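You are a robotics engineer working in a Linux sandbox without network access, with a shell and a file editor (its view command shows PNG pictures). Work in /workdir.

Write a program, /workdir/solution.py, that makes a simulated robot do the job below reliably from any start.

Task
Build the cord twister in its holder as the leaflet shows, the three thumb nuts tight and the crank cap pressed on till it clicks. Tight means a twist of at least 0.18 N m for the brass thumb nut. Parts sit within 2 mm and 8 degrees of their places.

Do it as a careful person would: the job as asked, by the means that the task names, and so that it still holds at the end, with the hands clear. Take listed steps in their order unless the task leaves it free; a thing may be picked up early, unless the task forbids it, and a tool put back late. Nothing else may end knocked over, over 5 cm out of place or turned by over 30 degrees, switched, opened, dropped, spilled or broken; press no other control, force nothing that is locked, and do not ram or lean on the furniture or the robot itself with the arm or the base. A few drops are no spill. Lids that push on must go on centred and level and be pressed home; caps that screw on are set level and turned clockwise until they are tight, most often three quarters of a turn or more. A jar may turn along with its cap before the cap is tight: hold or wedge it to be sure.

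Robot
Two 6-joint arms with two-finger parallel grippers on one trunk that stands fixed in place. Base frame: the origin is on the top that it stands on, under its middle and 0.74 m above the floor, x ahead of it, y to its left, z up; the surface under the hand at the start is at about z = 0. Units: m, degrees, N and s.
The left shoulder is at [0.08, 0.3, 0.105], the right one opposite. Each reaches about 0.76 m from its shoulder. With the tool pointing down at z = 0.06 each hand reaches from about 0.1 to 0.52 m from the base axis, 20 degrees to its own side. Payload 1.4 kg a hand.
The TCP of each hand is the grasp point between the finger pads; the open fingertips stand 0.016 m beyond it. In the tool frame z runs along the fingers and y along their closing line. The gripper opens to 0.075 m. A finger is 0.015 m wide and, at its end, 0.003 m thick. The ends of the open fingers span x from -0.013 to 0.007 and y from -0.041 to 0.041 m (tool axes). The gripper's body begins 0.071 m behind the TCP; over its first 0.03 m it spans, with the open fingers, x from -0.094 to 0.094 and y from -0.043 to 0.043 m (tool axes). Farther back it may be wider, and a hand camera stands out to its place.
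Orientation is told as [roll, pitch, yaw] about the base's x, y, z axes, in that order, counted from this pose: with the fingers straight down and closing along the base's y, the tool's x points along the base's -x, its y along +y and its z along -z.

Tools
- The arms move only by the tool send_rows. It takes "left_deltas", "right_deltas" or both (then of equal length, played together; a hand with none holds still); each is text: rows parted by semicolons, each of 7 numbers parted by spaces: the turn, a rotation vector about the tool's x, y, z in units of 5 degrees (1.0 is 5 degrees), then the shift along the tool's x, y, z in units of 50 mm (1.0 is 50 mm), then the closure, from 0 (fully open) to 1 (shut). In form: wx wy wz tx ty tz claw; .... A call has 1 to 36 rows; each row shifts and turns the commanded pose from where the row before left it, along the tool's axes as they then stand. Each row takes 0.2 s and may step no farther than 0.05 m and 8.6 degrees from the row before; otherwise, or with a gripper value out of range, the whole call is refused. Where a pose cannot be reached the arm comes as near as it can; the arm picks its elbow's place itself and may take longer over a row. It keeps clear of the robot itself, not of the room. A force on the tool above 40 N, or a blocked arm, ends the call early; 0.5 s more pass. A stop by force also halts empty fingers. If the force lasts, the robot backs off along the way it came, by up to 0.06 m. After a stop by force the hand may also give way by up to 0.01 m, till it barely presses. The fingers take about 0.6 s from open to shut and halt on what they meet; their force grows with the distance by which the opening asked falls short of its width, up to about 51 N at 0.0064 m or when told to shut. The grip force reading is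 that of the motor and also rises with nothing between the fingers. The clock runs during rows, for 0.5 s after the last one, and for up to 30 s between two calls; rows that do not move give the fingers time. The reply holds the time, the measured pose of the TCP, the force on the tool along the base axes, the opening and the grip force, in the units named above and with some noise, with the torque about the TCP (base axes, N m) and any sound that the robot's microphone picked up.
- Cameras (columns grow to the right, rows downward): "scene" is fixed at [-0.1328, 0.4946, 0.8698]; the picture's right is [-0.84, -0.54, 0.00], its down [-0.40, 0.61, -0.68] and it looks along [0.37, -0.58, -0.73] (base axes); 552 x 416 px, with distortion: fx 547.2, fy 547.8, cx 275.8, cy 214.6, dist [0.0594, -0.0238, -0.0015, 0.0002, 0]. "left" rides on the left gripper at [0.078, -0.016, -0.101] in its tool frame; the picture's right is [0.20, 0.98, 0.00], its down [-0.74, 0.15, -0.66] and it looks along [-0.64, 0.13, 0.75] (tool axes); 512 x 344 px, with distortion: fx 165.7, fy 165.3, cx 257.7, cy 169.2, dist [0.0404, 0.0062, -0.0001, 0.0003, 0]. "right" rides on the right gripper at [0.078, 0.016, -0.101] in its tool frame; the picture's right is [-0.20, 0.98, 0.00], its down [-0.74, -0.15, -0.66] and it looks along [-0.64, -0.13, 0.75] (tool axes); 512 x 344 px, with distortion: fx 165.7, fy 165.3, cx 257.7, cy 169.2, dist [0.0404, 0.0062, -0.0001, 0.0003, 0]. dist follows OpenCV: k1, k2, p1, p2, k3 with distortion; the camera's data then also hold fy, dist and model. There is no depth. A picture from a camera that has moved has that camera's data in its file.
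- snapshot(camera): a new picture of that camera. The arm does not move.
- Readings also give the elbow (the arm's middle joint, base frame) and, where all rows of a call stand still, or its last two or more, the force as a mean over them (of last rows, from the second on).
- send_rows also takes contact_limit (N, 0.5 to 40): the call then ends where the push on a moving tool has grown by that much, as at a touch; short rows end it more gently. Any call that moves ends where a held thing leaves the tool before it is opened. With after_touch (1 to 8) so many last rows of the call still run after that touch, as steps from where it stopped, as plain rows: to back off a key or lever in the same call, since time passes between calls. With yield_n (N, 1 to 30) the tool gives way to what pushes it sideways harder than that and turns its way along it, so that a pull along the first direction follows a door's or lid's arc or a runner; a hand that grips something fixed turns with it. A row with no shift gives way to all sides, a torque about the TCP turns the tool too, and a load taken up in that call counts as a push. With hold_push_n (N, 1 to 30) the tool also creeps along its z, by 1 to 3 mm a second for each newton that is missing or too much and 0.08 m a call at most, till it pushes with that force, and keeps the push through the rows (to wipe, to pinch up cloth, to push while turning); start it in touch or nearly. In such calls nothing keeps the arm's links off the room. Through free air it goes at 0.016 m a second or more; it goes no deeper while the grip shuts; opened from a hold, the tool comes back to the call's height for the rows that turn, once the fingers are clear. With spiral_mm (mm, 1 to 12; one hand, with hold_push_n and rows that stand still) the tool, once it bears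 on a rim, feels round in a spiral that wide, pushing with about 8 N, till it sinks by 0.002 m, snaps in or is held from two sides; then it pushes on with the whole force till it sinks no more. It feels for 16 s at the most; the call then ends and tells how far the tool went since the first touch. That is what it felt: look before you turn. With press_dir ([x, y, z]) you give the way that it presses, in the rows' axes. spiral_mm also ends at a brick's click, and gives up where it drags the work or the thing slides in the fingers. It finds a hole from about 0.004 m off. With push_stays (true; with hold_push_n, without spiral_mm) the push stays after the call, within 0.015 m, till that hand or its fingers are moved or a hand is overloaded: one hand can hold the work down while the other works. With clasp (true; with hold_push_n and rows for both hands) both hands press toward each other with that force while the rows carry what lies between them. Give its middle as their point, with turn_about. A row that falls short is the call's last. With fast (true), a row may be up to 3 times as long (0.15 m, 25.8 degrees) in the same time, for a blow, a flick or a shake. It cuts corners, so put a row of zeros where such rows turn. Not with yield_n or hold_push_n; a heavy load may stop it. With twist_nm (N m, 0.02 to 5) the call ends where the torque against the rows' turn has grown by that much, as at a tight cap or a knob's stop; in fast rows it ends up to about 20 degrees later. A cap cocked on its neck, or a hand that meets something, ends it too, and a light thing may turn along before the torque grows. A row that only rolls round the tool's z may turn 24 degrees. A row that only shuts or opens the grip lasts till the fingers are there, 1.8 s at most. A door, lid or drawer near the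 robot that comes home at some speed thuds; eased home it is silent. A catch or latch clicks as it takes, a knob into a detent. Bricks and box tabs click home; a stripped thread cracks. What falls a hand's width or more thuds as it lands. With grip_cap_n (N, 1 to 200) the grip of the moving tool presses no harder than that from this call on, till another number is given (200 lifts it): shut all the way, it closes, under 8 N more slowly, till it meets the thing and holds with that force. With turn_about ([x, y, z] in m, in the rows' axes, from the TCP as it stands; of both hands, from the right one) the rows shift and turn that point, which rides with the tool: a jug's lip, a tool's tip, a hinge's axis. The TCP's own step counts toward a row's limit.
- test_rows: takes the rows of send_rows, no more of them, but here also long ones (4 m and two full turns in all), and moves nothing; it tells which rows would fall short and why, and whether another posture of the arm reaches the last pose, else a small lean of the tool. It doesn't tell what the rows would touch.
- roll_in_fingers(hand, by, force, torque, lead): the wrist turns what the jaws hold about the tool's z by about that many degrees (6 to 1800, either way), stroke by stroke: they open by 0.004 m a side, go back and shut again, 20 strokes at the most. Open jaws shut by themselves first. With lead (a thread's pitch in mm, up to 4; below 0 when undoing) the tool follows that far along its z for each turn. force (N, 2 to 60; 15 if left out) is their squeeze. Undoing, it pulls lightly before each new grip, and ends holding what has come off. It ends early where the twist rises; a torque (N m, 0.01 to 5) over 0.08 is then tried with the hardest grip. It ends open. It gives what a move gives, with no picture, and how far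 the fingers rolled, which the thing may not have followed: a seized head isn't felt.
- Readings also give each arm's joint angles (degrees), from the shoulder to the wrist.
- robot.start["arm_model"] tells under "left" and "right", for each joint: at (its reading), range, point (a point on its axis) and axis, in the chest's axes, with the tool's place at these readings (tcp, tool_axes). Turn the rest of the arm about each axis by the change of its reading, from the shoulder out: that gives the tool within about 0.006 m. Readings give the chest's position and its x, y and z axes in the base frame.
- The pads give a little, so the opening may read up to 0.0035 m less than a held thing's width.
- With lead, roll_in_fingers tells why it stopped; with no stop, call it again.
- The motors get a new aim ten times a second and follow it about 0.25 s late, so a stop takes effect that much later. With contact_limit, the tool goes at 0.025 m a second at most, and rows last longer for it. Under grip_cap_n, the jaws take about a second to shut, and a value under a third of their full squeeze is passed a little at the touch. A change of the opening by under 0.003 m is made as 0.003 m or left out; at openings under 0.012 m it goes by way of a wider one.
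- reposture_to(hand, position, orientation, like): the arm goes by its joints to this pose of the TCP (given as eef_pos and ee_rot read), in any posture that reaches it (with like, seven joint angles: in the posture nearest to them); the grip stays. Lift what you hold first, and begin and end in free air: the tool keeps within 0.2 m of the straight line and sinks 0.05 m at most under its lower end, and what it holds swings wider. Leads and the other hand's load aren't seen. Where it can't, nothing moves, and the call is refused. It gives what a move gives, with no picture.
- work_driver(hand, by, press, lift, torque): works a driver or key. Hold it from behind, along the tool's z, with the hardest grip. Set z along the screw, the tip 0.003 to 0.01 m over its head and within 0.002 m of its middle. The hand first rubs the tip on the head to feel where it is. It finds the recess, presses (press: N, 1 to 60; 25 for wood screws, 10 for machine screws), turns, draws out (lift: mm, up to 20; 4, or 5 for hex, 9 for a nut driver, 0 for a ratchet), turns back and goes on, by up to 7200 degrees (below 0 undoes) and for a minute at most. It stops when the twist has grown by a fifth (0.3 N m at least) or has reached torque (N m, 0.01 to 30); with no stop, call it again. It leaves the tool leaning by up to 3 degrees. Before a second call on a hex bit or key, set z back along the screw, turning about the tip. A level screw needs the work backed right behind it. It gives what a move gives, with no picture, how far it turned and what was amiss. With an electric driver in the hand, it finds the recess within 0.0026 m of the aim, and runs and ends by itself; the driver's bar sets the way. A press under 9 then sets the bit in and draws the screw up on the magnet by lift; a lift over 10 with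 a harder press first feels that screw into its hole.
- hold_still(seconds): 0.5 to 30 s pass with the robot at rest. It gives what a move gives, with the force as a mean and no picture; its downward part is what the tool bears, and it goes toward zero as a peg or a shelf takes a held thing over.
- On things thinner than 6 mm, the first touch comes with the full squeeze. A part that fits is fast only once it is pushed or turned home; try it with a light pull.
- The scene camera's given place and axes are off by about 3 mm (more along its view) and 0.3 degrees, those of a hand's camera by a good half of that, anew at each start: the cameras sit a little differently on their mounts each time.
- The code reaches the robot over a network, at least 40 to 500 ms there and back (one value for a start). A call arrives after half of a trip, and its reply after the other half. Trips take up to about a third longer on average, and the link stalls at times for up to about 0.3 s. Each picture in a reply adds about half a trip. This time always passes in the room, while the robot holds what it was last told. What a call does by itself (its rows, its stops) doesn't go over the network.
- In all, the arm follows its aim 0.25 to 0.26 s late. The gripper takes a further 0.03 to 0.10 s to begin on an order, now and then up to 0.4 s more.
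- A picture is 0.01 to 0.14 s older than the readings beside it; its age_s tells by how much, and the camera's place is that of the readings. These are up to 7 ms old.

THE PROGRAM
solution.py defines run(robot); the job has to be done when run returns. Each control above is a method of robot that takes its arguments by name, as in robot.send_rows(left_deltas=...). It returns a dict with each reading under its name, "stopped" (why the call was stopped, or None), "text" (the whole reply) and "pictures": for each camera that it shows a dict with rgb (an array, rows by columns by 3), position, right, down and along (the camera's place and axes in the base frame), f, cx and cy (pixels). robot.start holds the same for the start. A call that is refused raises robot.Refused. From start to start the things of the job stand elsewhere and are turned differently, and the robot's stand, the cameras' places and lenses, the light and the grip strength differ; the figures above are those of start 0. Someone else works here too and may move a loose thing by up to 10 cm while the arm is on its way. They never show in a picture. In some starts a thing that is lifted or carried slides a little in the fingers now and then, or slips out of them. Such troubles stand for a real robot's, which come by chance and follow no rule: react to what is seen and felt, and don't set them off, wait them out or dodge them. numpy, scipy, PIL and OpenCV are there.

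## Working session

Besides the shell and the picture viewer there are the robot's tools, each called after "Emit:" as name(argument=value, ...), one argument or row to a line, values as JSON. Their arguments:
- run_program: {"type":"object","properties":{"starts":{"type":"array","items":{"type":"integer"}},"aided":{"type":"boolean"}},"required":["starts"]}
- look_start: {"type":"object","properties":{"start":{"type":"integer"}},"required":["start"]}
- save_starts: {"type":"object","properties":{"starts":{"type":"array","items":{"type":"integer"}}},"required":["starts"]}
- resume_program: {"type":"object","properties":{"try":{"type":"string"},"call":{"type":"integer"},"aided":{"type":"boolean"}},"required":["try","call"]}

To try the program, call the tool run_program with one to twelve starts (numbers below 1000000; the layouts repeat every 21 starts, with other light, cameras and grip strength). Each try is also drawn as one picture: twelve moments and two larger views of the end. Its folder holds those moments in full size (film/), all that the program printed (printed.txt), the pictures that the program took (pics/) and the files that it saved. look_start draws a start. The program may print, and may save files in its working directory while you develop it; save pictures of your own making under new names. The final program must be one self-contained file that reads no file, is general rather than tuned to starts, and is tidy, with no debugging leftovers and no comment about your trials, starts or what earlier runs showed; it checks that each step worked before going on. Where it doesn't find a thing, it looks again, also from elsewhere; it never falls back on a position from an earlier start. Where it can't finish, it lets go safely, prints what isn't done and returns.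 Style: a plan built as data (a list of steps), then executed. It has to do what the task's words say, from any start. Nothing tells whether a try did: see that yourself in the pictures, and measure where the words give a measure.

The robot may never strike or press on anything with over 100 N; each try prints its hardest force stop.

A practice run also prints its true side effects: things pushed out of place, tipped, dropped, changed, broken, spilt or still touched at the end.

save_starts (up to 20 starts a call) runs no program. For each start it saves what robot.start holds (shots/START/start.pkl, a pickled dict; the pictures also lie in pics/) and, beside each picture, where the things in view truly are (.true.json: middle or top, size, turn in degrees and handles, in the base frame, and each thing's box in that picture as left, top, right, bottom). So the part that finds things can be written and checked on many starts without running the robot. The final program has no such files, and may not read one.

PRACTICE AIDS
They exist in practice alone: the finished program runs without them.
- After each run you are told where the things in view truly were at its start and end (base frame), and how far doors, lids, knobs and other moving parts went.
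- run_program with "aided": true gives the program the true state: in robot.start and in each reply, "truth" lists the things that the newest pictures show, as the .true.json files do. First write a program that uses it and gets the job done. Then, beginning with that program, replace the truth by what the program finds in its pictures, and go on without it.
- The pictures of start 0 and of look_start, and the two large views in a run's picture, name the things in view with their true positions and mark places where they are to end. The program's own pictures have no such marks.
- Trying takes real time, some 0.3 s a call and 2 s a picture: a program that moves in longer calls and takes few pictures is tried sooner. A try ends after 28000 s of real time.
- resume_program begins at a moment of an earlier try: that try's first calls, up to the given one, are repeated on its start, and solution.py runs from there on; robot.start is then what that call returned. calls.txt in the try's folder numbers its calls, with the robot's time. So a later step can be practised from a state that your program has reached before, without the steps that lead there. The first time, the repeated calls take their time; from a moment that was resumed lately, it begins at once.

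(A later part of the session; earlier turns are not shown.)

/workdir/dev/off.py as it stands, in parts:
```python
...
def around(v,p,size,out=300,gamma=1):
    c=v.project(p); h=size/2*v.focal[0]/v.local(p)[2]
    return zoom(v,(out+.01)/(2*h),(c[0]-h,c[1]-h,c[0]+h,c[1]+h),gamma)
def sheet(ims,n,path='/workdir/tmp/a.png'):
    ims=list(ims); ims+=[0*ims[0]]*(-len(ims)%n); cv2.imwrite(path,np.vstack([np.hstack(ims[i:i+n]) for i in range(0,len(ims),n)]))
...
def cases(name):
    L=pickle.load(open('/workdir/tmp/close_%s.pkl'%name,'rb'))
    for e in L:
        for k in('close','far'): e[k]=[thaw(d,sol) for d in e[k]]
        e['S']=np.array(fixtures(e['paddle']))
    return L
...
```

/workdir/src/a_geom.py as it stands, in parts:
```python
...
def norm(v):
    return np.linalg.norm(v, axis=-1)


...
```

```bash
cd /workdir; cat dev/exp.py dev/off.py dev/ld.py dev/rec.py dev/last.sh
```

```text
"experiment helpers for resumed runs"
import sys;sys.path.insert(0,'/workdir/dev')
from off import *
def restore(robot,run,state=None):
    b=ready('/workdir/runs/'+run); r=Rec(robot); b.robot=r; b.r=r; b.parts=truth_parts(b); b.fixtures=list(b.S); b.rng=np.random.default_rng(0); b.pics=[]
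    for a in b.arms: a.robot=r; a.note(robot.start); a.command=a.told_pose(PARKED[a.side])
    if state:
        D=pickle.load(open('/workdir/runs/'+state,'rb'))
        for p,(F,s) in zip(b.parts,D['parts']): p.frame=F; p.seated=s
        for a in b.arms: a.command,a.claw=D[a.side]
        b.extra=D.get('extra')
    b.skip=None; r.cmds=[]
    def spy(a):
        play=a.play
        def f(P,**o): s=play(P,**o); r.cmds.append((a.side,a.told_joints(a.command),a.q,np.r_[a.force,a.reply[a.side+'_ft_torque']],o,s)); return s
        a.play=f
    for a in b.arms: spy(a)
    b.obstacles=lambda arm:np.array(b.fixtures+b.other(arm).solids()+[s for p in b.parts if p is not b.skip for s in p.solids])
    return b
def save(b,name,extra=None):
    pickle.dump(dict(parts=[(p.frame,p.seated) for p in b.parts],extra=extra,**{a.side:(a.command,a.claw) for a in b.arms}),open(name+'.pkl','wb')); b.r.log('STATE',name,'call',b.r.n)
def look(b,arm):
    v=arm.look(); v.arm_solids=np.array(arm.solids()[:-5]+b.other(arm).solids()); b.pics.append(v); return v
def side(b,o,z=115,size=.15):
    v=look(b,o); b.shots.append(around(v,place(b.paddle,z*MM*UP),size,300,.8)[0])
def still(b,part=None): return np.array(b.fixtures+[s for p in b.parts if p is not part for s in p.solids])
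def realign(old,new,kind):
    if not kind.round: return new
    if new[:3,2]@old[:3,2]<0: new=new@pose(TOOL_DOWN,kind.height*UP)
    return pose(shortest_turn(old[:3,2],new[:3,2])@old[:3,:3],new[:3,3])
def rot6(R): return np.kron(np.eye(2),R)
def fetch(b,m,**grip):
    a,p,k=m.arm,m.part,m.part.kind; b.park(b.other(a)); a.claw=1-m.opening/OPEN; pick=m.start@m.hand
    b.go(a,a.joints(shifted(pick,m.way_in)),rest=1); v=look(b,a); S=still(b,p)
    F,sc,_=fit_edges(k,p.frame,[v],S,(2.5,1.6,1,.7,.5),spread((2,2,.3),(.3,.3,3) if abs(p.frame[2,2])>.999 else 1.5)); F=realign(m.start,F,k)
    b.r.log('refit',k.name,difference(F,m.start)/U6,'%.2f'%sc); pick=F@m.hand; b.shots.append(draw(v,k,F,size=max(.05,2.4*k.size),out=300))
    a.glide(shifted(pick,.25*m.way_in),stride=12*MM); a.settle(pick,.8*MM); e=difference(a.tool,pick)/U6
    a.set_jaws(0,**grip); b.r.log('grip',e,'open %.1f'%(a.opening/MM),a.reply[a.side+'_finger_force'],'after',difference(a.tool,pick)/U6)
    H=inverse(a.tool)@F; H=pose(shortest_turn(H[:3,2],H[:3,2]*(1,0,1))@H[:3,:3],H[:3,3]); H[1,3]-=place(H,(m.grip.x*MM,0,np.mean(m.grip.z)*MM))[1]; m.hand=inverse(H)
    b.skip=p; a.glide(shifted(a.tool,m.way_up))
def hover(b,m,rise):
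    a=m.arm; T=shifted(m.goal@m.hand,rise*UP); a.travel(a.joints(T),b.obstacles(a),m.load,1)
def sight(b,m):
    a=m.arm; v=look(b,a); S=np.concatenate([still(b,m.part),m.part.kind.solids(a.tool@inverse(m.hand))]); v.arm_solids=np.zeros((0,16))
    register(v,b.paddle,[p for p in b.parts if p.seated and p.kind in (COVER,SPACER)],S); return v,v.pose@inverse(a.mount)
def inhand(b,m):
    a,k=m.arm,m.part.kind; v,T=sight(b,m); F=T@inverse(m.hand); R=rot6(T[:3,:3]); D=R@spread((1,.6,1),(.7,2,.7))@R.T+spread((0,0,1.5),0)
    G,sc,C=fit_edges(k,F,[v],still(b,m.part),(2.5,1.6,1,.7,.5),D); G=realign(F,G,k); A=np.c_[np.eye(3),np.cross(np.eye(3),G[:3,3]-place(G,k.heart)).T]; m.doubt=A@C@A.T
    b.r.log('inhand reg',difference(T,a.tool)[:3]/MM,'fit',R.T@difference(G,F)/U6,'%.2f'%sc,'sd',np.sqrt(np.diag(m.doubt))/MM); m.hand=inverse(G)@T; m.off=T[:3,3]-a.tool[:3,3]
    b.shots.append(draw(v,k,G,size=max(.05,2.4*k.size),out=300))
def where(b,m,see=False): return difference((sight(b,m)[1] if see else shifted(m.arm.tool,m.off))@inverse(m.hand),m.goal)/U6
def release(b,m):
    a=m.arm; a.trim=np.zeros(3); T=a.tool; a.glide(T); a.set_jaws(m.grip.width*MM+LET_GO); a.glide(shifted(T,m.way_out)); m.part.frame=m.goal; m.part.seated=True; b.skip=None
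def main(f):
    def run(robot):
        B=[]
        try: f(robot,B)
        except Exception: print(traceback.format_exc()[-900:])
        if B:
            b=B[0]; pickle.dump(b.r.cmds,open('cmds.pkl','wb')); pickle.dump([freeze(v) for v in b.pics],open('pics.pkl','wb'))
            if b.shots: sheet([cv2.resize(s,(300,300)) for s in b.shots],min(5,len(b.shots)),'shots.png')
    return run
def begin(robot,B,*a):
    b=restore(robot,*a); b.shots=[]; B.append(b); return b


def peck(b,m,mouth,force=2.5,n=10,need=2.5,reach=.9,twist=0):
    a=m.arm; tip=inverse(m.hand)[:3,3]; E=b.rng.multivariate_normal(np.zeros(3),m.doubt/MM**2*1.5+.3*np.eye(3),3000); W=np.ones(len(E)); T=m.goal@m.hand
    a.trim=-m.off; a.settle(shifted(T,(mouth+4)*MM*UP-m.off*0),9*MM,tip,0); w=where(b,m,True); a.trim=a.trim+.7*([0,0,mouth+4]-w[:3])*MM; b.r.log('hover',w-[0,0,mouth+4,0,0,0])
    for k in range(n):
        c=-E[b.rng.choice(len(E),150,p=W/W.sum())]; aim=c[(np.exp(-dot((c[:,None]+E)[...,:2],(c[:,None]+E)[...,:2])/2)@W).argmax()]; aim[2]=-W@E[:,2]/W.sum(); at=shifted(T,(aim+mouth*UP)*MM)
        rows=[a.aim(shifted(at,z*MM*UP)) for z in (4,4,2.6,1.3,0)]+[a.aim(at,-UP*force*s,tip) for s in (.33,.66,1,1)]
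        a.move([*between(a.command,rows[0],4*MM),*rows[1:]]); w=where(b,m,True)-[0,0,mouth,0,0,0]; b.r.log('peck',k,aim,w,a.force)
        if w[2]-aim[2]<-need: m.at=w[:2]; return True
        W*=(1-.85*ramp(norm((E+w[:3])[:,:2]),reach+.4,reach-.4))*(np.exp(-(E[:,2]+w[2])**2/2/.7**2)+.02)**(1 if k==0 else .2); a.trim=a.trim+.5*(aim-w[:3])*(1,1,0)*MM
    return False
def sink(b,m,force=3,z=0,spin=0,stride=3,see=True):
    a=m.arm; T=shifted(m.goal@flat_pose(0,0,spin*DEG)@m.hand,np.array([*m.at,z])*MM); a.glide(T,stride=stride*MM,rest=2,push=-UP*force,point=inverse(m.hand)[:3,3]); w=where(b,m,see); b.r.log('sink',force,z,spin,w,a.force,a.reply[a.side+'_ft_torque'][2]); return w
def after(b,m):
    a=m.arm; v=look(b,a); v.arm_solids=np.zeros((0,16)); register(v,b.paddle,[],still(b)); k=m.part.kind; G,sc,_=fit_edges(k,m.goal,[v],still(b,m.part),(2.5,1.6,1,.7,.5),spread((.3,.3,3),.5))
    b.r.log('after',difference(G,m.goal)/U6,'%.2f'%sc); b.shots.append(draw(v,k,m.goal,size=max(.06,2.4*k.size),out=300))

ln=lambda T:np.degrees(np.arccos(-T[2,2])); tl=lambda F:np.degrees(np.arccos(np.clip(F[2,2],-1,1)))
def say(b,m): b.r.log('MOVE',m.part.kind.name,m.arm.side,'%.1f'%m.cost,'grip',m.grip.width,inverse(m.hand)[:3,3]/MM,'leans %d %d'%(ln(m.start@m.hand),ln(m.goal@m.hand)),'camx %.1f'%(m.goal@m.hand)[2,0],m.goal[:3,3]/MM)
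def relay(b,m):
    a=m.arm; p=m.part; k=p.kind
    fetch(b,m); hover(b,m,15*MM); a.glide(shifted(m.goal@m.hand,-.5*MM*UP),stride=5*MM,rest=1); release(b,m); p.seated=False
    v=look(b,a); F,sc,_=fit_edges(k,p.frame,[v],still(b,p),(4,2.5,1.6,1,.7,.5),spread((4,4,.5),(3,3,8))); F=realign(p.frame,F,k); b.r.log('laid',difference(F,p.frame)/U6,'%.2f'%sc); p.frame=F; b.shots.append(draw(v,k,F,size=max(.05,2.4*k.size),out=300))
def ready_move(b,p,i,rise,arms=None,G=None):
    for _ in range(4):
        m,direct=plan_move(arms or b.arms,p,seat_goals(b,p.kind,i) if G is None else G,rise,b.paddle,still(b,p),b.rng); say(b,m)
        if direct: return m
        relay(b,m)
def of(b,k): return [p for p in b.parts if p.kind is k]
def resume_move(b,p):
    side,hand,goal,way_out,off,doubt=b.extra; a=[a for a in b.arms if a.side==side][0]; b.skip=p
    m=Move(a,p,p.kind.grips[0],hand,0,None,0,None,None,goal,way_out); m.off=off; m.doubt=doubt; return m
def keep(b,m,name): save(b,name,(m.arm.side,m.hand,m.goal,m.way_out,m.off,m.doubt))
def phases(b,v,m=None):
    o=[]
    for p in of(b,PINION):
        ph,c=tooth_phase(PINION,b.paddle@pose(position=place(inverse(b.paddle),p.frame[:3,3])),[v],np.array(list(b.S)+(DRIVE.solids(v.pose@inverse(m.arm.mount)@inverse(m.hand)) if m else []))); o.append('%.1f(%.2f)'%(ph/DEG,c))
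    if m:
        F=v.pose@inverse(m.arm.mount)@inverse(m.hand); ph,c=tooth_phase(DRIVE,F,[v],b.S); o.append('drive %.1f(%.2f)'%(wrap(ph+yaw_of(F)-yaw_of(b.paddle),15*DEG)/DEG,c))
    b.r.log('phases',*o)
def top_view(b,a,z=77):
    b.park(b.other(a)); v=b.look_at(a,place(b.paddle,z*MM*UP),(.12,.15),(78,90)); b.pics.append(v); register(v,b.paddle,[],still(b)); return v
def seat_phases(b,v):
    P=[tooth_phase(PINION,b.paddle@pose(position=place(inverse(b.paddle),p.frame[:3,3])),[v],b.S) for p in of(b,PINION)]; b.r.log('phases',np.array(P)/[DEG,1]); return np.array(P)[:,0]
def spin_part(b,p,angle,arms):
    k=p.kind; S=still(b,p); F=like_frames(k,p.frame); T=[Holds(a,k,F,S) for a in arms]
    for t in T: t.costs[t.grips!=k.grips[1]]=np.inf
    m=best_move(p,T,T); a=m.arm; m.way_out=m.way_in; say(b,m); pick=m.start@m.hand; a.claw=1-m.opening/OPEN
    b.go(a,a.joints(shifted(pick,m.way_in)),rest=1); a.glide(shifted(pick,.25*m.way_in),stride=12*MM); a.settle(pick,.8*MM); a.set_jaws(0); t0=a.tool
    a.glide(turned_about(pick,p.frame[:3,3],angle*UP),rest=1); e=angle-difference(a.tool,t0)[5]; a.glide(turned_about(pick,p.frame[:3,3],(angle+e)*UP),rest=1); b.r.log('spun',angle/DEG,e/DEG,difference(a.tool,t0)/U6); release(b,m)
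def tr(b,*names): b.r.log('truth',[(t['name'][-5:],[round(x*1000) for x in t['centre']],t['yaw'],t['tilt']) for t in b.r.truth if t['name'] in names])
def stroke_range(b,m,zs=(0,14)):
    a=m.arm; az=np.arange(-180,180,5); S=still(b,m.part); ok=np.ones(len(az),bool)
    for z in zs:
        q=a.joints(shifted(m.goal@pose(axis_turn(2,np.radians(az)))@m.hand,z*MM*UP)); ok&=(a.slack(q)>5*DEG)&(a.clearance(np.nan_to_num(q),S,34*MM)>.5*MM)
    k=''.join(map(str,np.r_[ok,ok].astype(int))); best=max(k.split('0'),key=len); i=k.find(best); return az[0]+5*i,az[0]+5*(i+len(best)-1)
def nt(b,m):
    g=place(inverse(b.M),m.goal[:3,3]); return [([round(x*1000) for x in t['centre']],t['yaw'],t['tilt']) for t in b.r.truth if t['name']==m.part.kind.name and norm(t['centre'][:2]-g[:2])<.02]
def at_spin(m,sp,z): return shifted(m.goal@flat_pose(0,0,sp*DEG)@m.hand,z*MM*UP)
def sweep(b,m,s0,s1,z0,z1,push=0,step=8,**o):
    a=m.arm; n=int(np.ceil(abs(s1-s0)/step)); tip=inverse(m.hand)[:3,3]
    return a.play([a.aim(at_spin(m,s0+(s1-s0)*k/n,z0+(z1-z0)*k/n),-UP*push,tip) for k in range(1,n+1)],**o)
def tq(a): return a.reply[a.side+'_ft_torque'][2]
def pad(b): return [([round(x*1000) for x in t['centre']],t['yaw'],t['tilt']) for t in b.r.truth if t['name']=='gear cover']
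import sys,pickle,time;sys.path.insert(0,'/workdir/dev')
import ld;sol=ld.load_src();from sol import *
np.set_printoptions(precision=2,suppress=True,linewidth=200)
U6=np.array([MM]*3+[DEG]*3)
def views005(run):
    L=pickle.load(open(run+'/log.pkl','rb')); s=L[0][1]; B={a:Body(a,s) for a in('right','left')}; V=[]
    for t,r in L:
        if t.startswith('snap') and 'scene' not in t:
            a=t.split()[1]; v=View(r['pictures'][a],B.get(a)); v.tag=t; v.truth=r.get('truth'); v.name=a
            v.q=v.arm.told_joints(v.arm.read_pose(r)); v.opening=r[a+'_opening']; v.pose=v.arm.told_mount
            cover_up(v,[skin(c,10) for c,_ in hand_pieces(v.opening,v.arm.sign)[:-2]],5); v.pose=v.told
            V.append(v)
    return s,B,V
def ortho(v,xr,yr,z,res):
    P=level_grid(xr,yr,res,z)[::-1,::-1]; uv=v.project(P)
    return sample(v.rgb,uv),v.shows(uv)
def gridded(im,xr,yr,res,step,x0=0,y0=0):
    im=np.ascontiguousarray(im[...,::-1]).astype(np.uint8); H,W=im.shape[:2]
    for x in np.arange(np.ceil(xr[0]/step),xr[1]/step)*step:
        r=int(round(H-1-(x-xr[0])/res)); cv2.putText(im,'%d'%round(x*1000),(0,r+4),0,0.4,(0,0,255),1)
        for y in np.arange(np.ceil(yr[0]/step),yr[1]/step)*step:
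            c=int(round(W-1-(y-yr[0])/res)); cv2.circle(im,(c,r),1,(255,0,0),-1); cv2.putText(im,'%d'%round(y*1000),(c-12,10),0,0.4,(0,0,255),1)
    return im
def zoom(v,k,box=None,gamma=1):
    "enlarged BGR crop and a function that draws world points in it"
    x0,y0,x1,y1=box or (0,0,*v.size)
    M=np.array([[k,0,-k*x0],[0,k,-k*y0]],float); im=cv2.warpAffine(v.rgb[...,::-1],M,(int((x1-x0)*k),int((y1-y0)*k)),flags=cv2.INTER_CUBIC)
    if gamma!=1: im=(255*(im/255.)**gamma).astype(np.uint8)
    def dots(P,c=(0,255,0),r=0):
        for p in (v.project(P)-[x0,y0])*k: cv2.circle(im,(int(round(p[0])),int(round(p[1]))),r,c,-1)
    return im,dots
def around(v,p,size,out=300,gamma=1):
    c=v.project(p); h=size/2*v.focal[0]/v.local(p)[2]
    return zoom(v,(out+.01)/(2*h),(c[0]-h,c[1]-h,c[0]+h,c[1]+h),gamma)
def sheet(ims,n,path='/workdir/tmp/a.png'):
    ims=list(ims); ims+=[0*ims[0]]*(-len(ims)%n); cv2.imwrite(path,np.vstack([np.hstack(ims[i:i+n]) for i in range(0,len(ims),n)]))
from rec import *
NAMES=('brass bush','pinion spindle','spacer','drive gear','gear cover','twister crank','brass thumb nut','crank cap')
def true_frame(paddle):
    "world-from-truth"
    y=round((paddle[1,3]+.005)/.05)*.05-.005; return paddle@inverse(flat_pose(.348,y,0))
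def load(run):
    D=pickle.load(open(run+'/data.pkl','rb'))
    class R: start=D['start']
    b=Bench(R); A={a.side:a for a in b.arms}
    for a in b.arms: a.errors=D['errors'][a.side]; a.q=PARKED[a.side]
    b.paddle=D['paddle']; b.views=[thaw(d,sol,A) for d in D['views']]; b.close=[thaw(d,sol,A) for d in D['close']]; b.D=D
    M=true_frame(b.paddle); T={}
    for v in b.views:
        for t in getattr(v,'truth',None) or []:
            if 'centre' in t: T[(t['name'],tuple(np.round(np.array(t['centre'])/.003)))]=dict(t,at=place(M,t['centre']))
    b.truth=list(T.values()); b.M=M; return b
def median_ortho(V,F,xr,yr,z,res,far=.36):
    P=place(F,level_grid(xr,yr,res,z)[::-1,::-1]); A=[]
    for v in V:
        uv=v.project(P); im=sample(v.rgb,uv); d=v.eye-P; r=norm(d)
        im[~v.shows(uv)|(r>far)|(d[...,2]<.45*r)|(v.local(P)[...,2]<0)]=np.nan
        if np.isfinite(im).any(): A.append(im.astype(np.float16))
    A=np.sort(np.array(A),0); n=np.isfinite(A).sum(0)
    return np.nan_to_num(np.take_along_axis(A,(n//2)[None].clip(0,len(A)-1),0)[0]).astype(np.float32)

def fit_model(model,x,spread,views_list,tols=(2,1.5,1,.7,.5,.5,.4),favour=None):
    "model(x,k,view)->(P,T,solids) for data set k; generic numeric edge fit"
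    x=np.array(x,float); x0=x.copy(); sp=np.array(spread,float)
    for tol in tols:
        H=np.diag(sp**-2); g=(x0-x)/sp**2; sup=[]
        for k,V in enumerate(views_list):
            for v in V:
                P,T,S=model(x,k,v); ok=in_sight(S,v.eye,P)&v.shows(v.project(P))&(v.local(P)[:,2]>.03)&(norm(P-v.eye)<.3)
                if ok.sum()<3: continue
                J,o,s=edge_equations(v,P[ok],T[ok],tol,favour or (lambda l,r:np.ones(l.shape[:-1]))); sup.append(s)
                A=np.zeros((len(o),len(x)))
                for j in getattr(model,'cols',lambda k:range(len(x)))(k):
                    d=np.zeros(len(x)); d[j]=1e-3; A[:,j]=dot(J,(model(x+d,k,v)[0]-P)[ok])/1e-3
                H+=A.T@A; g+=A.T@o
        x+=np.linalg.solve(H,g)
    return x,np.sqrt(np.diag(np.linalg.inv(H))),np.concatenate(sup).mean()
def rect(F,x0,x1,y0,y1,z,n=14):
    C=np.array([(x0,y0,z),(x1,y0,z),(x1,y1,z),(x0,y1,z),(x0,y0,z)])*MM; t=(np.arange(n)[:,None]+.5)/n
    return place(F,np.concatenate([a+t*(b-a) for a,b in zip(C,C[1:])])),np.repeat(unit(np.diff(C,axis=0)),n,0)@F[:3,:3].T
KIND=dict(zip(NAMES,(BUSH,PINION,SPACER,DRIVE,COVER,CRANK,NUT,CAP)))
def fixtures(F): return [s for f in (room_solids,holder_solids,rack_solids,tray_solids,paddle_solids) for s in f(F)]
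def ready(run):
    b=load(run); G=level_grid((.12,.2),(-.35,.2),.006).reshape(-1,3)
    for a in b.arms:
        c=np.concatenate([sample(v.rgb,v.project(G))[v.shows(v.project(G))&(v.local(G)[:,2]>0)] for v in b.views if v.arm is a]); a.tint=np.median(c/c[:,1:2].clip(1),0)
    for v in b.views+b.close: v.__dict__.setdefault('arm_solids',np.zeros((0,16)))
    b.S=np.array(fixtures(b.paddle)); return b
def draw(v,kind,F,size=None,out=200,gamma=.7):
    im,d=around(v,place(F,kind.middle),size or 2.6*kind.size+.006,out,gamma); P,T,s=kind.outline(place(inverse(F),v.eye)); d(place(F,P)); return im
def centre(kind,F):
    P=kind.points; return place(F,(P.min(0)+P.max(0))/2)
def cases(name):
    L=pickle.load(open('/workdir/tmp/close_%s.pkl'%name,'rb'))
    for e in L:
        for k in('close','far'): e[k]=[thaw(d,sol) for d in e[k]]
        e['S']=np.array(fixtures(e['paddle']))
    return L
def truth_frame(kind,t,M):
    R=axis_turn(2,np.radians(t['yaw']))@axis_turn(0,np.radians(t['tilt'])); P=kind.points; c=(P.min(0)+P.max(0))/2
    return M@pose(R,np.array(t['centre'])-R@c)
def truth_parts(b,truth=None):
    P=[]
    for t in truth or b.truth:
        if t['name'] in KIND and 'centre' in t:
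            k=KIND[t['name']]; F=truth_frame(k,t,b.M)
            if k is COVER: F=F@flat_pose(0,0,90*DEG)
            P.append(Part(k,F))
    return P
SEATS={BUSH:[(*at,51) for at in BUSH_HOLES],PINION:[(*at,31.5) for at in BUSH_HOLES],DRIVE:[(0,0,51)],SPACER:[(*at,59) for at in STUDS],COVER:[(0,0,87)],NUT:[(*at,92) for at in STUDS],CRANK:[(0,0,110)],CAP:[(0,0,122)]}
RISE={BUSH:8,PINION:36,DRIVE:10,SPACER:47,COVER:44,NUT:14,CRANK:21,CAP:9}
def seat_goals(b,kind,i):
    n={COVER:3}.get(kind,24); return b.paddle@pose(axis_turn(2,np.arange(n)*2*np.pi/n),np.array(SEATS[kind][i])*MM)
import glob,os
def load_src(upto="z"):
    ns={'__name__':'sol'}
    import sys,types
    m=types.ModuleType('sol'); sys.modules['sol']=m
    for f in sorted(glob.glob('/workdir/src/*.py')):
        if os.path.basename(f)[0]<=upto: exec(compile(open(f).read(),f,'exec'),m.__dict__)
    return m
"""Dev recorder: wraps the robot, logs calls to out.txt, keeps truth."""
import sys,pickle,time,traceback,copy,numpy as np
sys.path.insert(0,'/workdir/dev')
class Rec:
    def __init__(s,robot):
        s.r=robot; s.start=robot.start; s.Refused=robot.Refused; s.f=open('out.txt','w',buffering=1); s.n=0; s.truth=robot.start.get('truth'); s.t=0; s.calls=[]
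    def log(s,*a): print('%4d %6.1f'%(s.n,s.t),*a,file=s.f)
    def __getattr__(s,name):
        def call(**kw):
            r=getattr(s.r,name)(**kw); s.n+=1; s.t=r.get('t',s.t)
            if r.get('truth'): s.truth=r['truth']
            ex=[l for l in r['text'].split('\n') if not l.startswith(('t:','left_','right_','chest','right joints','left joints','taken'))]
            if ex or r['stopped']: s.log('   !',name,{k:v for k,v in kw.items() if 'deltas' not in k},r['stopped'],ex)
            s.calls.append((s.n,name,kw,{k:v for k,v in r.items() if k not in('pictures','truth')}))
            return r
        return call
def freeze(v):
    d={k:x for k,x in v.__dict__.items() if k not in('arm','rgb','open')}; d['side']=v.arm.side if v.arm else None
    import cv2; d['png']=cv2.imencode('.png',v.rgb)[1]; d['open']=np.packbits(v.open); return d
def thaw(d,sol,arms=None):
    import cv2; v=sol.View.__new__(sol.View); v.__dict__.update({k:x for k,x in d.items() if k!='png'}); v.rgb=cv2.imdecode(d['png'],1)
    v.open=np.unpackbits(d['open']).reshape(v.rgb.shape[:2]).astype(bool); v.arm=arms and arms[d['side']]; return v
d=$(ls -d /workdir/runs/* | tail -1); echo $d; python - "$d" ${1:-260} <<'P'
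import re,sys
t=open(sys.argv[1]+'/out.txt').read()
t=re.sub(r'\n(?! *\d+ +\d+\.\d )',' ',t); t=re.sub(r' +',' ',t).replace('[ ','[').replace(' ]',']').replace('np.float64','')
for l in t.split('\n'): print(l.strip()[:int(sys.argv[2])])
P
cp $d/shots.png /workdir/tmp/a.png 2>/dev/null
```

View /workdir/start0/pics/000_scene.png

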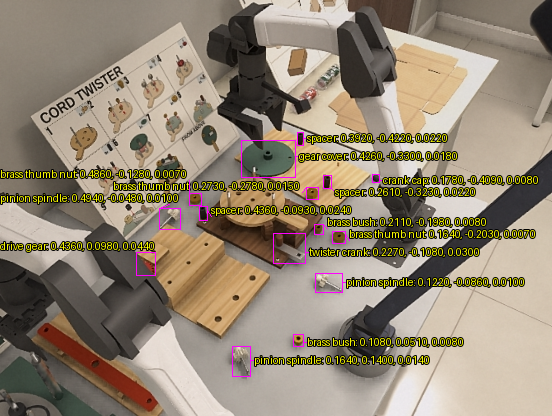

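```bash
cd /workdir; cat tmp/t21.py; echo ------; cat tmp/t35.py; echo -----; cat tmp/t36.py; echo ----; cat tmp/t37.py; echo; ls tmp | tr '\n' ' '; ls runs/008_start2 runs/007_start0 | head -30
```

```text
import sys;sys.path.insert(0,'dev')
from off import *
import glob
runs=sorted(glob.glob('runs/00[78]_*'))[int(sys.argv[1])::2]
for run in runs:
    b=ready(run); t0=time.process_time()
    G=place(b.paddle,level_grid((-.29,.26),(-.35,.35),.004)); G[...,2]=floor_height(holder_solids(b.paddle)[4:5]+rack_solids(b.paddle)+tray_solids(b.paddle)[:1],G.reshape(-1,3)).reshape(G.shape[:2])
    F=find_parts(b.views,G,b.S); o=[]; used=set(); res=[]
    for t in b.truth:
        if t['name'] not in KIND: continue
        k=KIND[t['name']]; m=[(norm(centre(f[1],f[2])-t['at']),i) for i,f in enumerate(F)]; d,i=min(m)
        if d>.012: o.append('MISS %s %s'%(k.name,(place(inverse(b.paddle),t['at'])/MM).round())); continue
        used.add(i); s,kk,fr=F[i]; tilt=np.degrees(np.arccos(fr[2,2])); e=abs(tilt-t['tilt']); e=min(e,abs(180-tilt-t['tilt'])) if k.either_way_up else e
        res.append((k.name,s,d,e,fr,t,kk.name))
        if kk is not k or d>.003 or e>12 or s<.45: o.append('%s as %s s%.2f d%.1f tilt %d/%d'%(k.name[-6:],kk.name[-6:],s,d*1000,tilt,t['tilt']))
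    print(run[5:],'%.0fs'%(time.process_time()-t0),o,'FALSE',['%s %.2f %s'%(f[1].name[-6:],f[0],(place(inverse(b.paddle),f[2][:3,3])/MM).round()) for i,f in enumerate(F) if i not in used and f[0]>.3],flush=True)
    pickle.dump(res,open(run+'/found.pkl','wb'))
------
import sys;sys.path.insert(0,'dev')
from exp import *
ims=[]
for run in sys.argv[1:]:
    b=ready('runs/'+run); xr,yr=(-.3,.22),(-.36,.38)
    for v in b.views: v.rgb=np.clip(v.rgb/v.white*170,0,255).astype(np.uint8)
    im=median_ortho(b.views,b.paddle,xr,yr,.012,.001,.3); im=np.ascontiguousarray(im[...,::-1]).astype(np.uint8)
    for t in b.truth:
        if t['name'] in KIND:
            p=place(inverse(b.paddle),t['at']); cv2.putText(im,t['name'].split()[-1][:3],(int((yr[1]-p[1])*1000)+14,int((xr[1]-p[0])*1000)-14),0,.35,(255,0,0),1)
    ims.append(im)
sheet(ims,2)
-----
import sys;sys.path.insert(0,'dev')
from exp import *
ims=[]
for run in sys.argv[1:]:
    b=ready('runs/'+run)
    G=place(b.paddle,level_grid((-.29,.26),(-.35,.35),.003)); G[...,2]=floor_height(holder_solids(b.paddle)[4:5]+rack_solids(b.paddle)+tray_solids(b.paddle)[:1],G.reshape(-1,3)).reshape(G.shape[:2])
    V=np.nan_to_num(colour_spots(b.views,G[:,:,None]+np.array([7,14,22,32])[:,None]*MM*UP,[CREAM,BLACK,BROWN,BRASS])).max(2)[::-1,::-1]
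    for c,ks in enumerate(((PINION,),(SPACER,CAP),(CRANK,),(BUSH,NUT))):
        im=cv2.resize(cv2.cvtColor((V[...,c].clip(0,1)*255).astype(np.uint8),cv2.COLOR_GRAY2BGR),None,fx=1.5,fy=1.5)
        for p in truth_parts(b):
            if p.kind in ks: q=place(inverse(b.paddle),p.heart); cv2.circle(im,(int((.35-q[1])*500),int((.26-q[0])*500)),12,(0,255,0),1)
        ims.append(im)
sheet(ims,4)
----
import sys;sys.path.insert(0,'dev')
from exp import *
rows=[]
for n,sel in (('cap',range(10)),('nut',range(8)),('spacer',(1,3,5,7))):
    L=cases(n)
    for i in sel:
        e=L[i]; r=[around(v,e['at'],.04,110,.6)[0] for v in e['close']]; r+=[0*r[0]]*(3-len(r)); cv2.putText(r[0],'%s %d'%(n,e['t']['tilt']),(2,12),0,.4,(0,0,255)); rows+=r
sheet(rows,12)

V8.pkl a.png c1.py c2.py c3.py c4.py c5.py close_bush.pkl close_cap.pkl close_cover.pkl close_crank.pkl close_gear.pkl close_nut.pkl close_spacer.pkl close_spindle.pkl d1.py d_bush.png d_cap.png d_cover.png d_crank.png d_gear.png d_nut.png d_spacer.png d_spindle.png dims_bush.pkl dims_cap.pkl dims_cover.pkl dims_crank.pkl dims_gear.pkl dims_nut.pkl dims_spacer.pkl dims_spindle.pkl e1.py e2.py e3.py k1.py k2.py lst.py lst2.py m0.png m12.png m16.png m4.png m8.png mem.txt o.png o0.txt o1.txt o2.txt p1.py pick_survey.py t1.py t10.py t11.py t12.py t13.py t14.py t15.py t16.py t17.py t18.py t19.py t2.py t20.py t21.py t3.py t30.py t31.py t32.py t33.py t34.py t35.py t36.py t37.py t4.py t5.py t6.py t7.py t8.py t9.py v1.py v2.py v3.py runs/007_start0:
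calls.txt
data.pkl
film
film.png
found.pkl
out.txt
pics
printed.txt
solution.py

runs/008_start2:
calls.txt
data.pkl
film
film.png
found.pkl
out.txt
pics
printed.txt
solution.py
```

```bash
cd /workdir; export OMP_NUM_THREADS=1 OPENBLAS_NUM_THREADS=1; python tmp/t35.py 007_start0 007_start4 008_start12 008_start13; python - <<'P'
import cv2; print(cv2.imread('/workdir/tmp/a.png').shape)
P
```

```text
(1040, 1480, 3)
```

View /workdir/tmp/a.png

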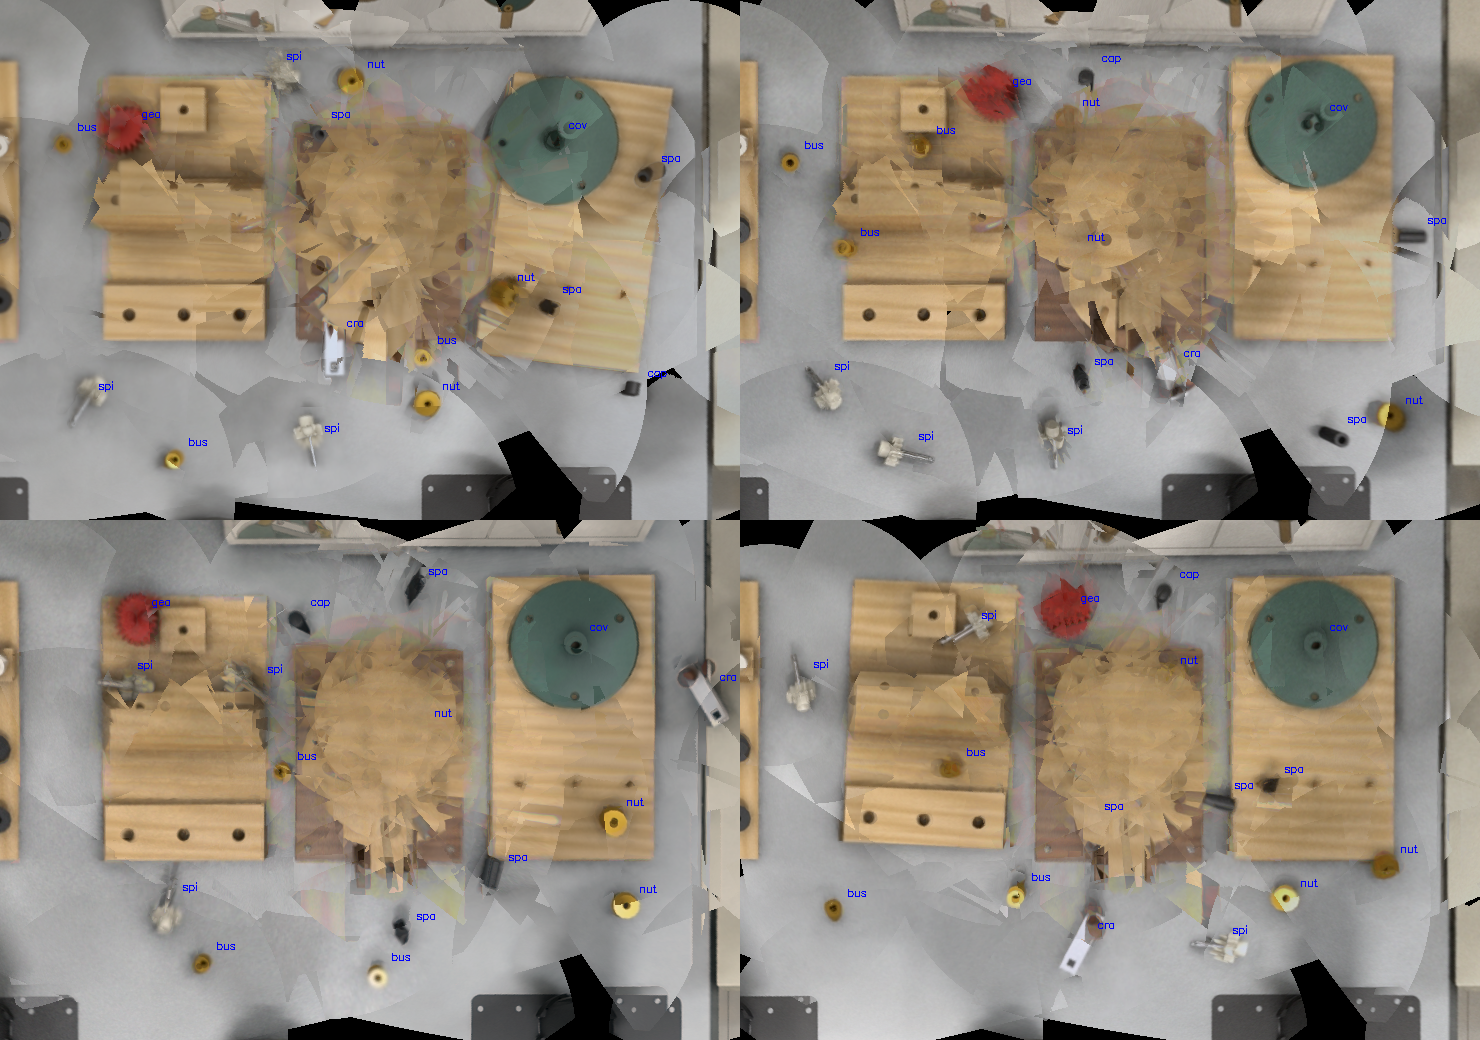

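```bash
cd /workdir; export OMP_NUM_THREADS=1 OPENBLAS_NUM_THREADS=1; cat > tmp/t40.py <<'P'
import sys;sys.path.insert(0,'dev')
from exp import *
for n in 'bush cap cover crank gear nut spacer spindle'.split():
    L=cases(n); e=L[0]
    if n=='bush': print(e.keys(), e['t'], [k for k in e['close'][0].__dict__])
    print(n,len(L),'dist',np.percentile([norm(v.eye-e['at']) for e in L for v in e['close']],(0,50,100)),'far',np.percentile([norm(v.eye-e['at']) for e in L for v in e['far']],(0,50,100)),len(e['far']))
ims=[]
for n in ('crank',):
    for e in cases(n):
        r=[around(v,e['at'],.1,150,.8)[0] for v in (e['close']+e['far'])[:5]]; ims+=r
sheet(ims,10)
P
python tmp/t40.py
```

```text
dict_keys(['run', 't', 'at', 'M', 'paddle', 'close', 'far', 'S']) {'name': 'brass bush', 'centre': [0.211, -0.198, 0.008], 'size': [0.017, 0.017, 0.016], 'yaw': -177.0, 'tilt': 0, 'foot_top_z': [0.0, 0.017]} ['focal', 'middle', 'dist', 'size', 'told', 'pose', 'q', 'call', 'target', 'side', 'arm_solids', 'open', 'white', 'rgb', 'arm']
bush 12 dist [0.06 0.14 0.2 ] far [0.25 0.29 0.39] 4
cap 10 dist [0.08 0.13 0.19] far [0.19 0.28 0.45] 4
cover 11 dist [0.09 0.16 0.18] far [0.24 0.27 0.35] 4
crank 11 dist [0.09 0.13 0.19] far [0.2  0.26 0.34] 4
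gear 7 dist [0.13 0.16 0.23] far [0.18 0.26 0.38] 4
nut 8 dist [0.07 0.13 0.2 ] far [0.19 0.28 0.4 ] 4
spacer 14 dist [0.1  0.14 0.18] far [0.17 0.26 0.33] 4
spindle 14 dist [0.09 0.13 0.24] far [0.2  0.28 0.34] 4
```

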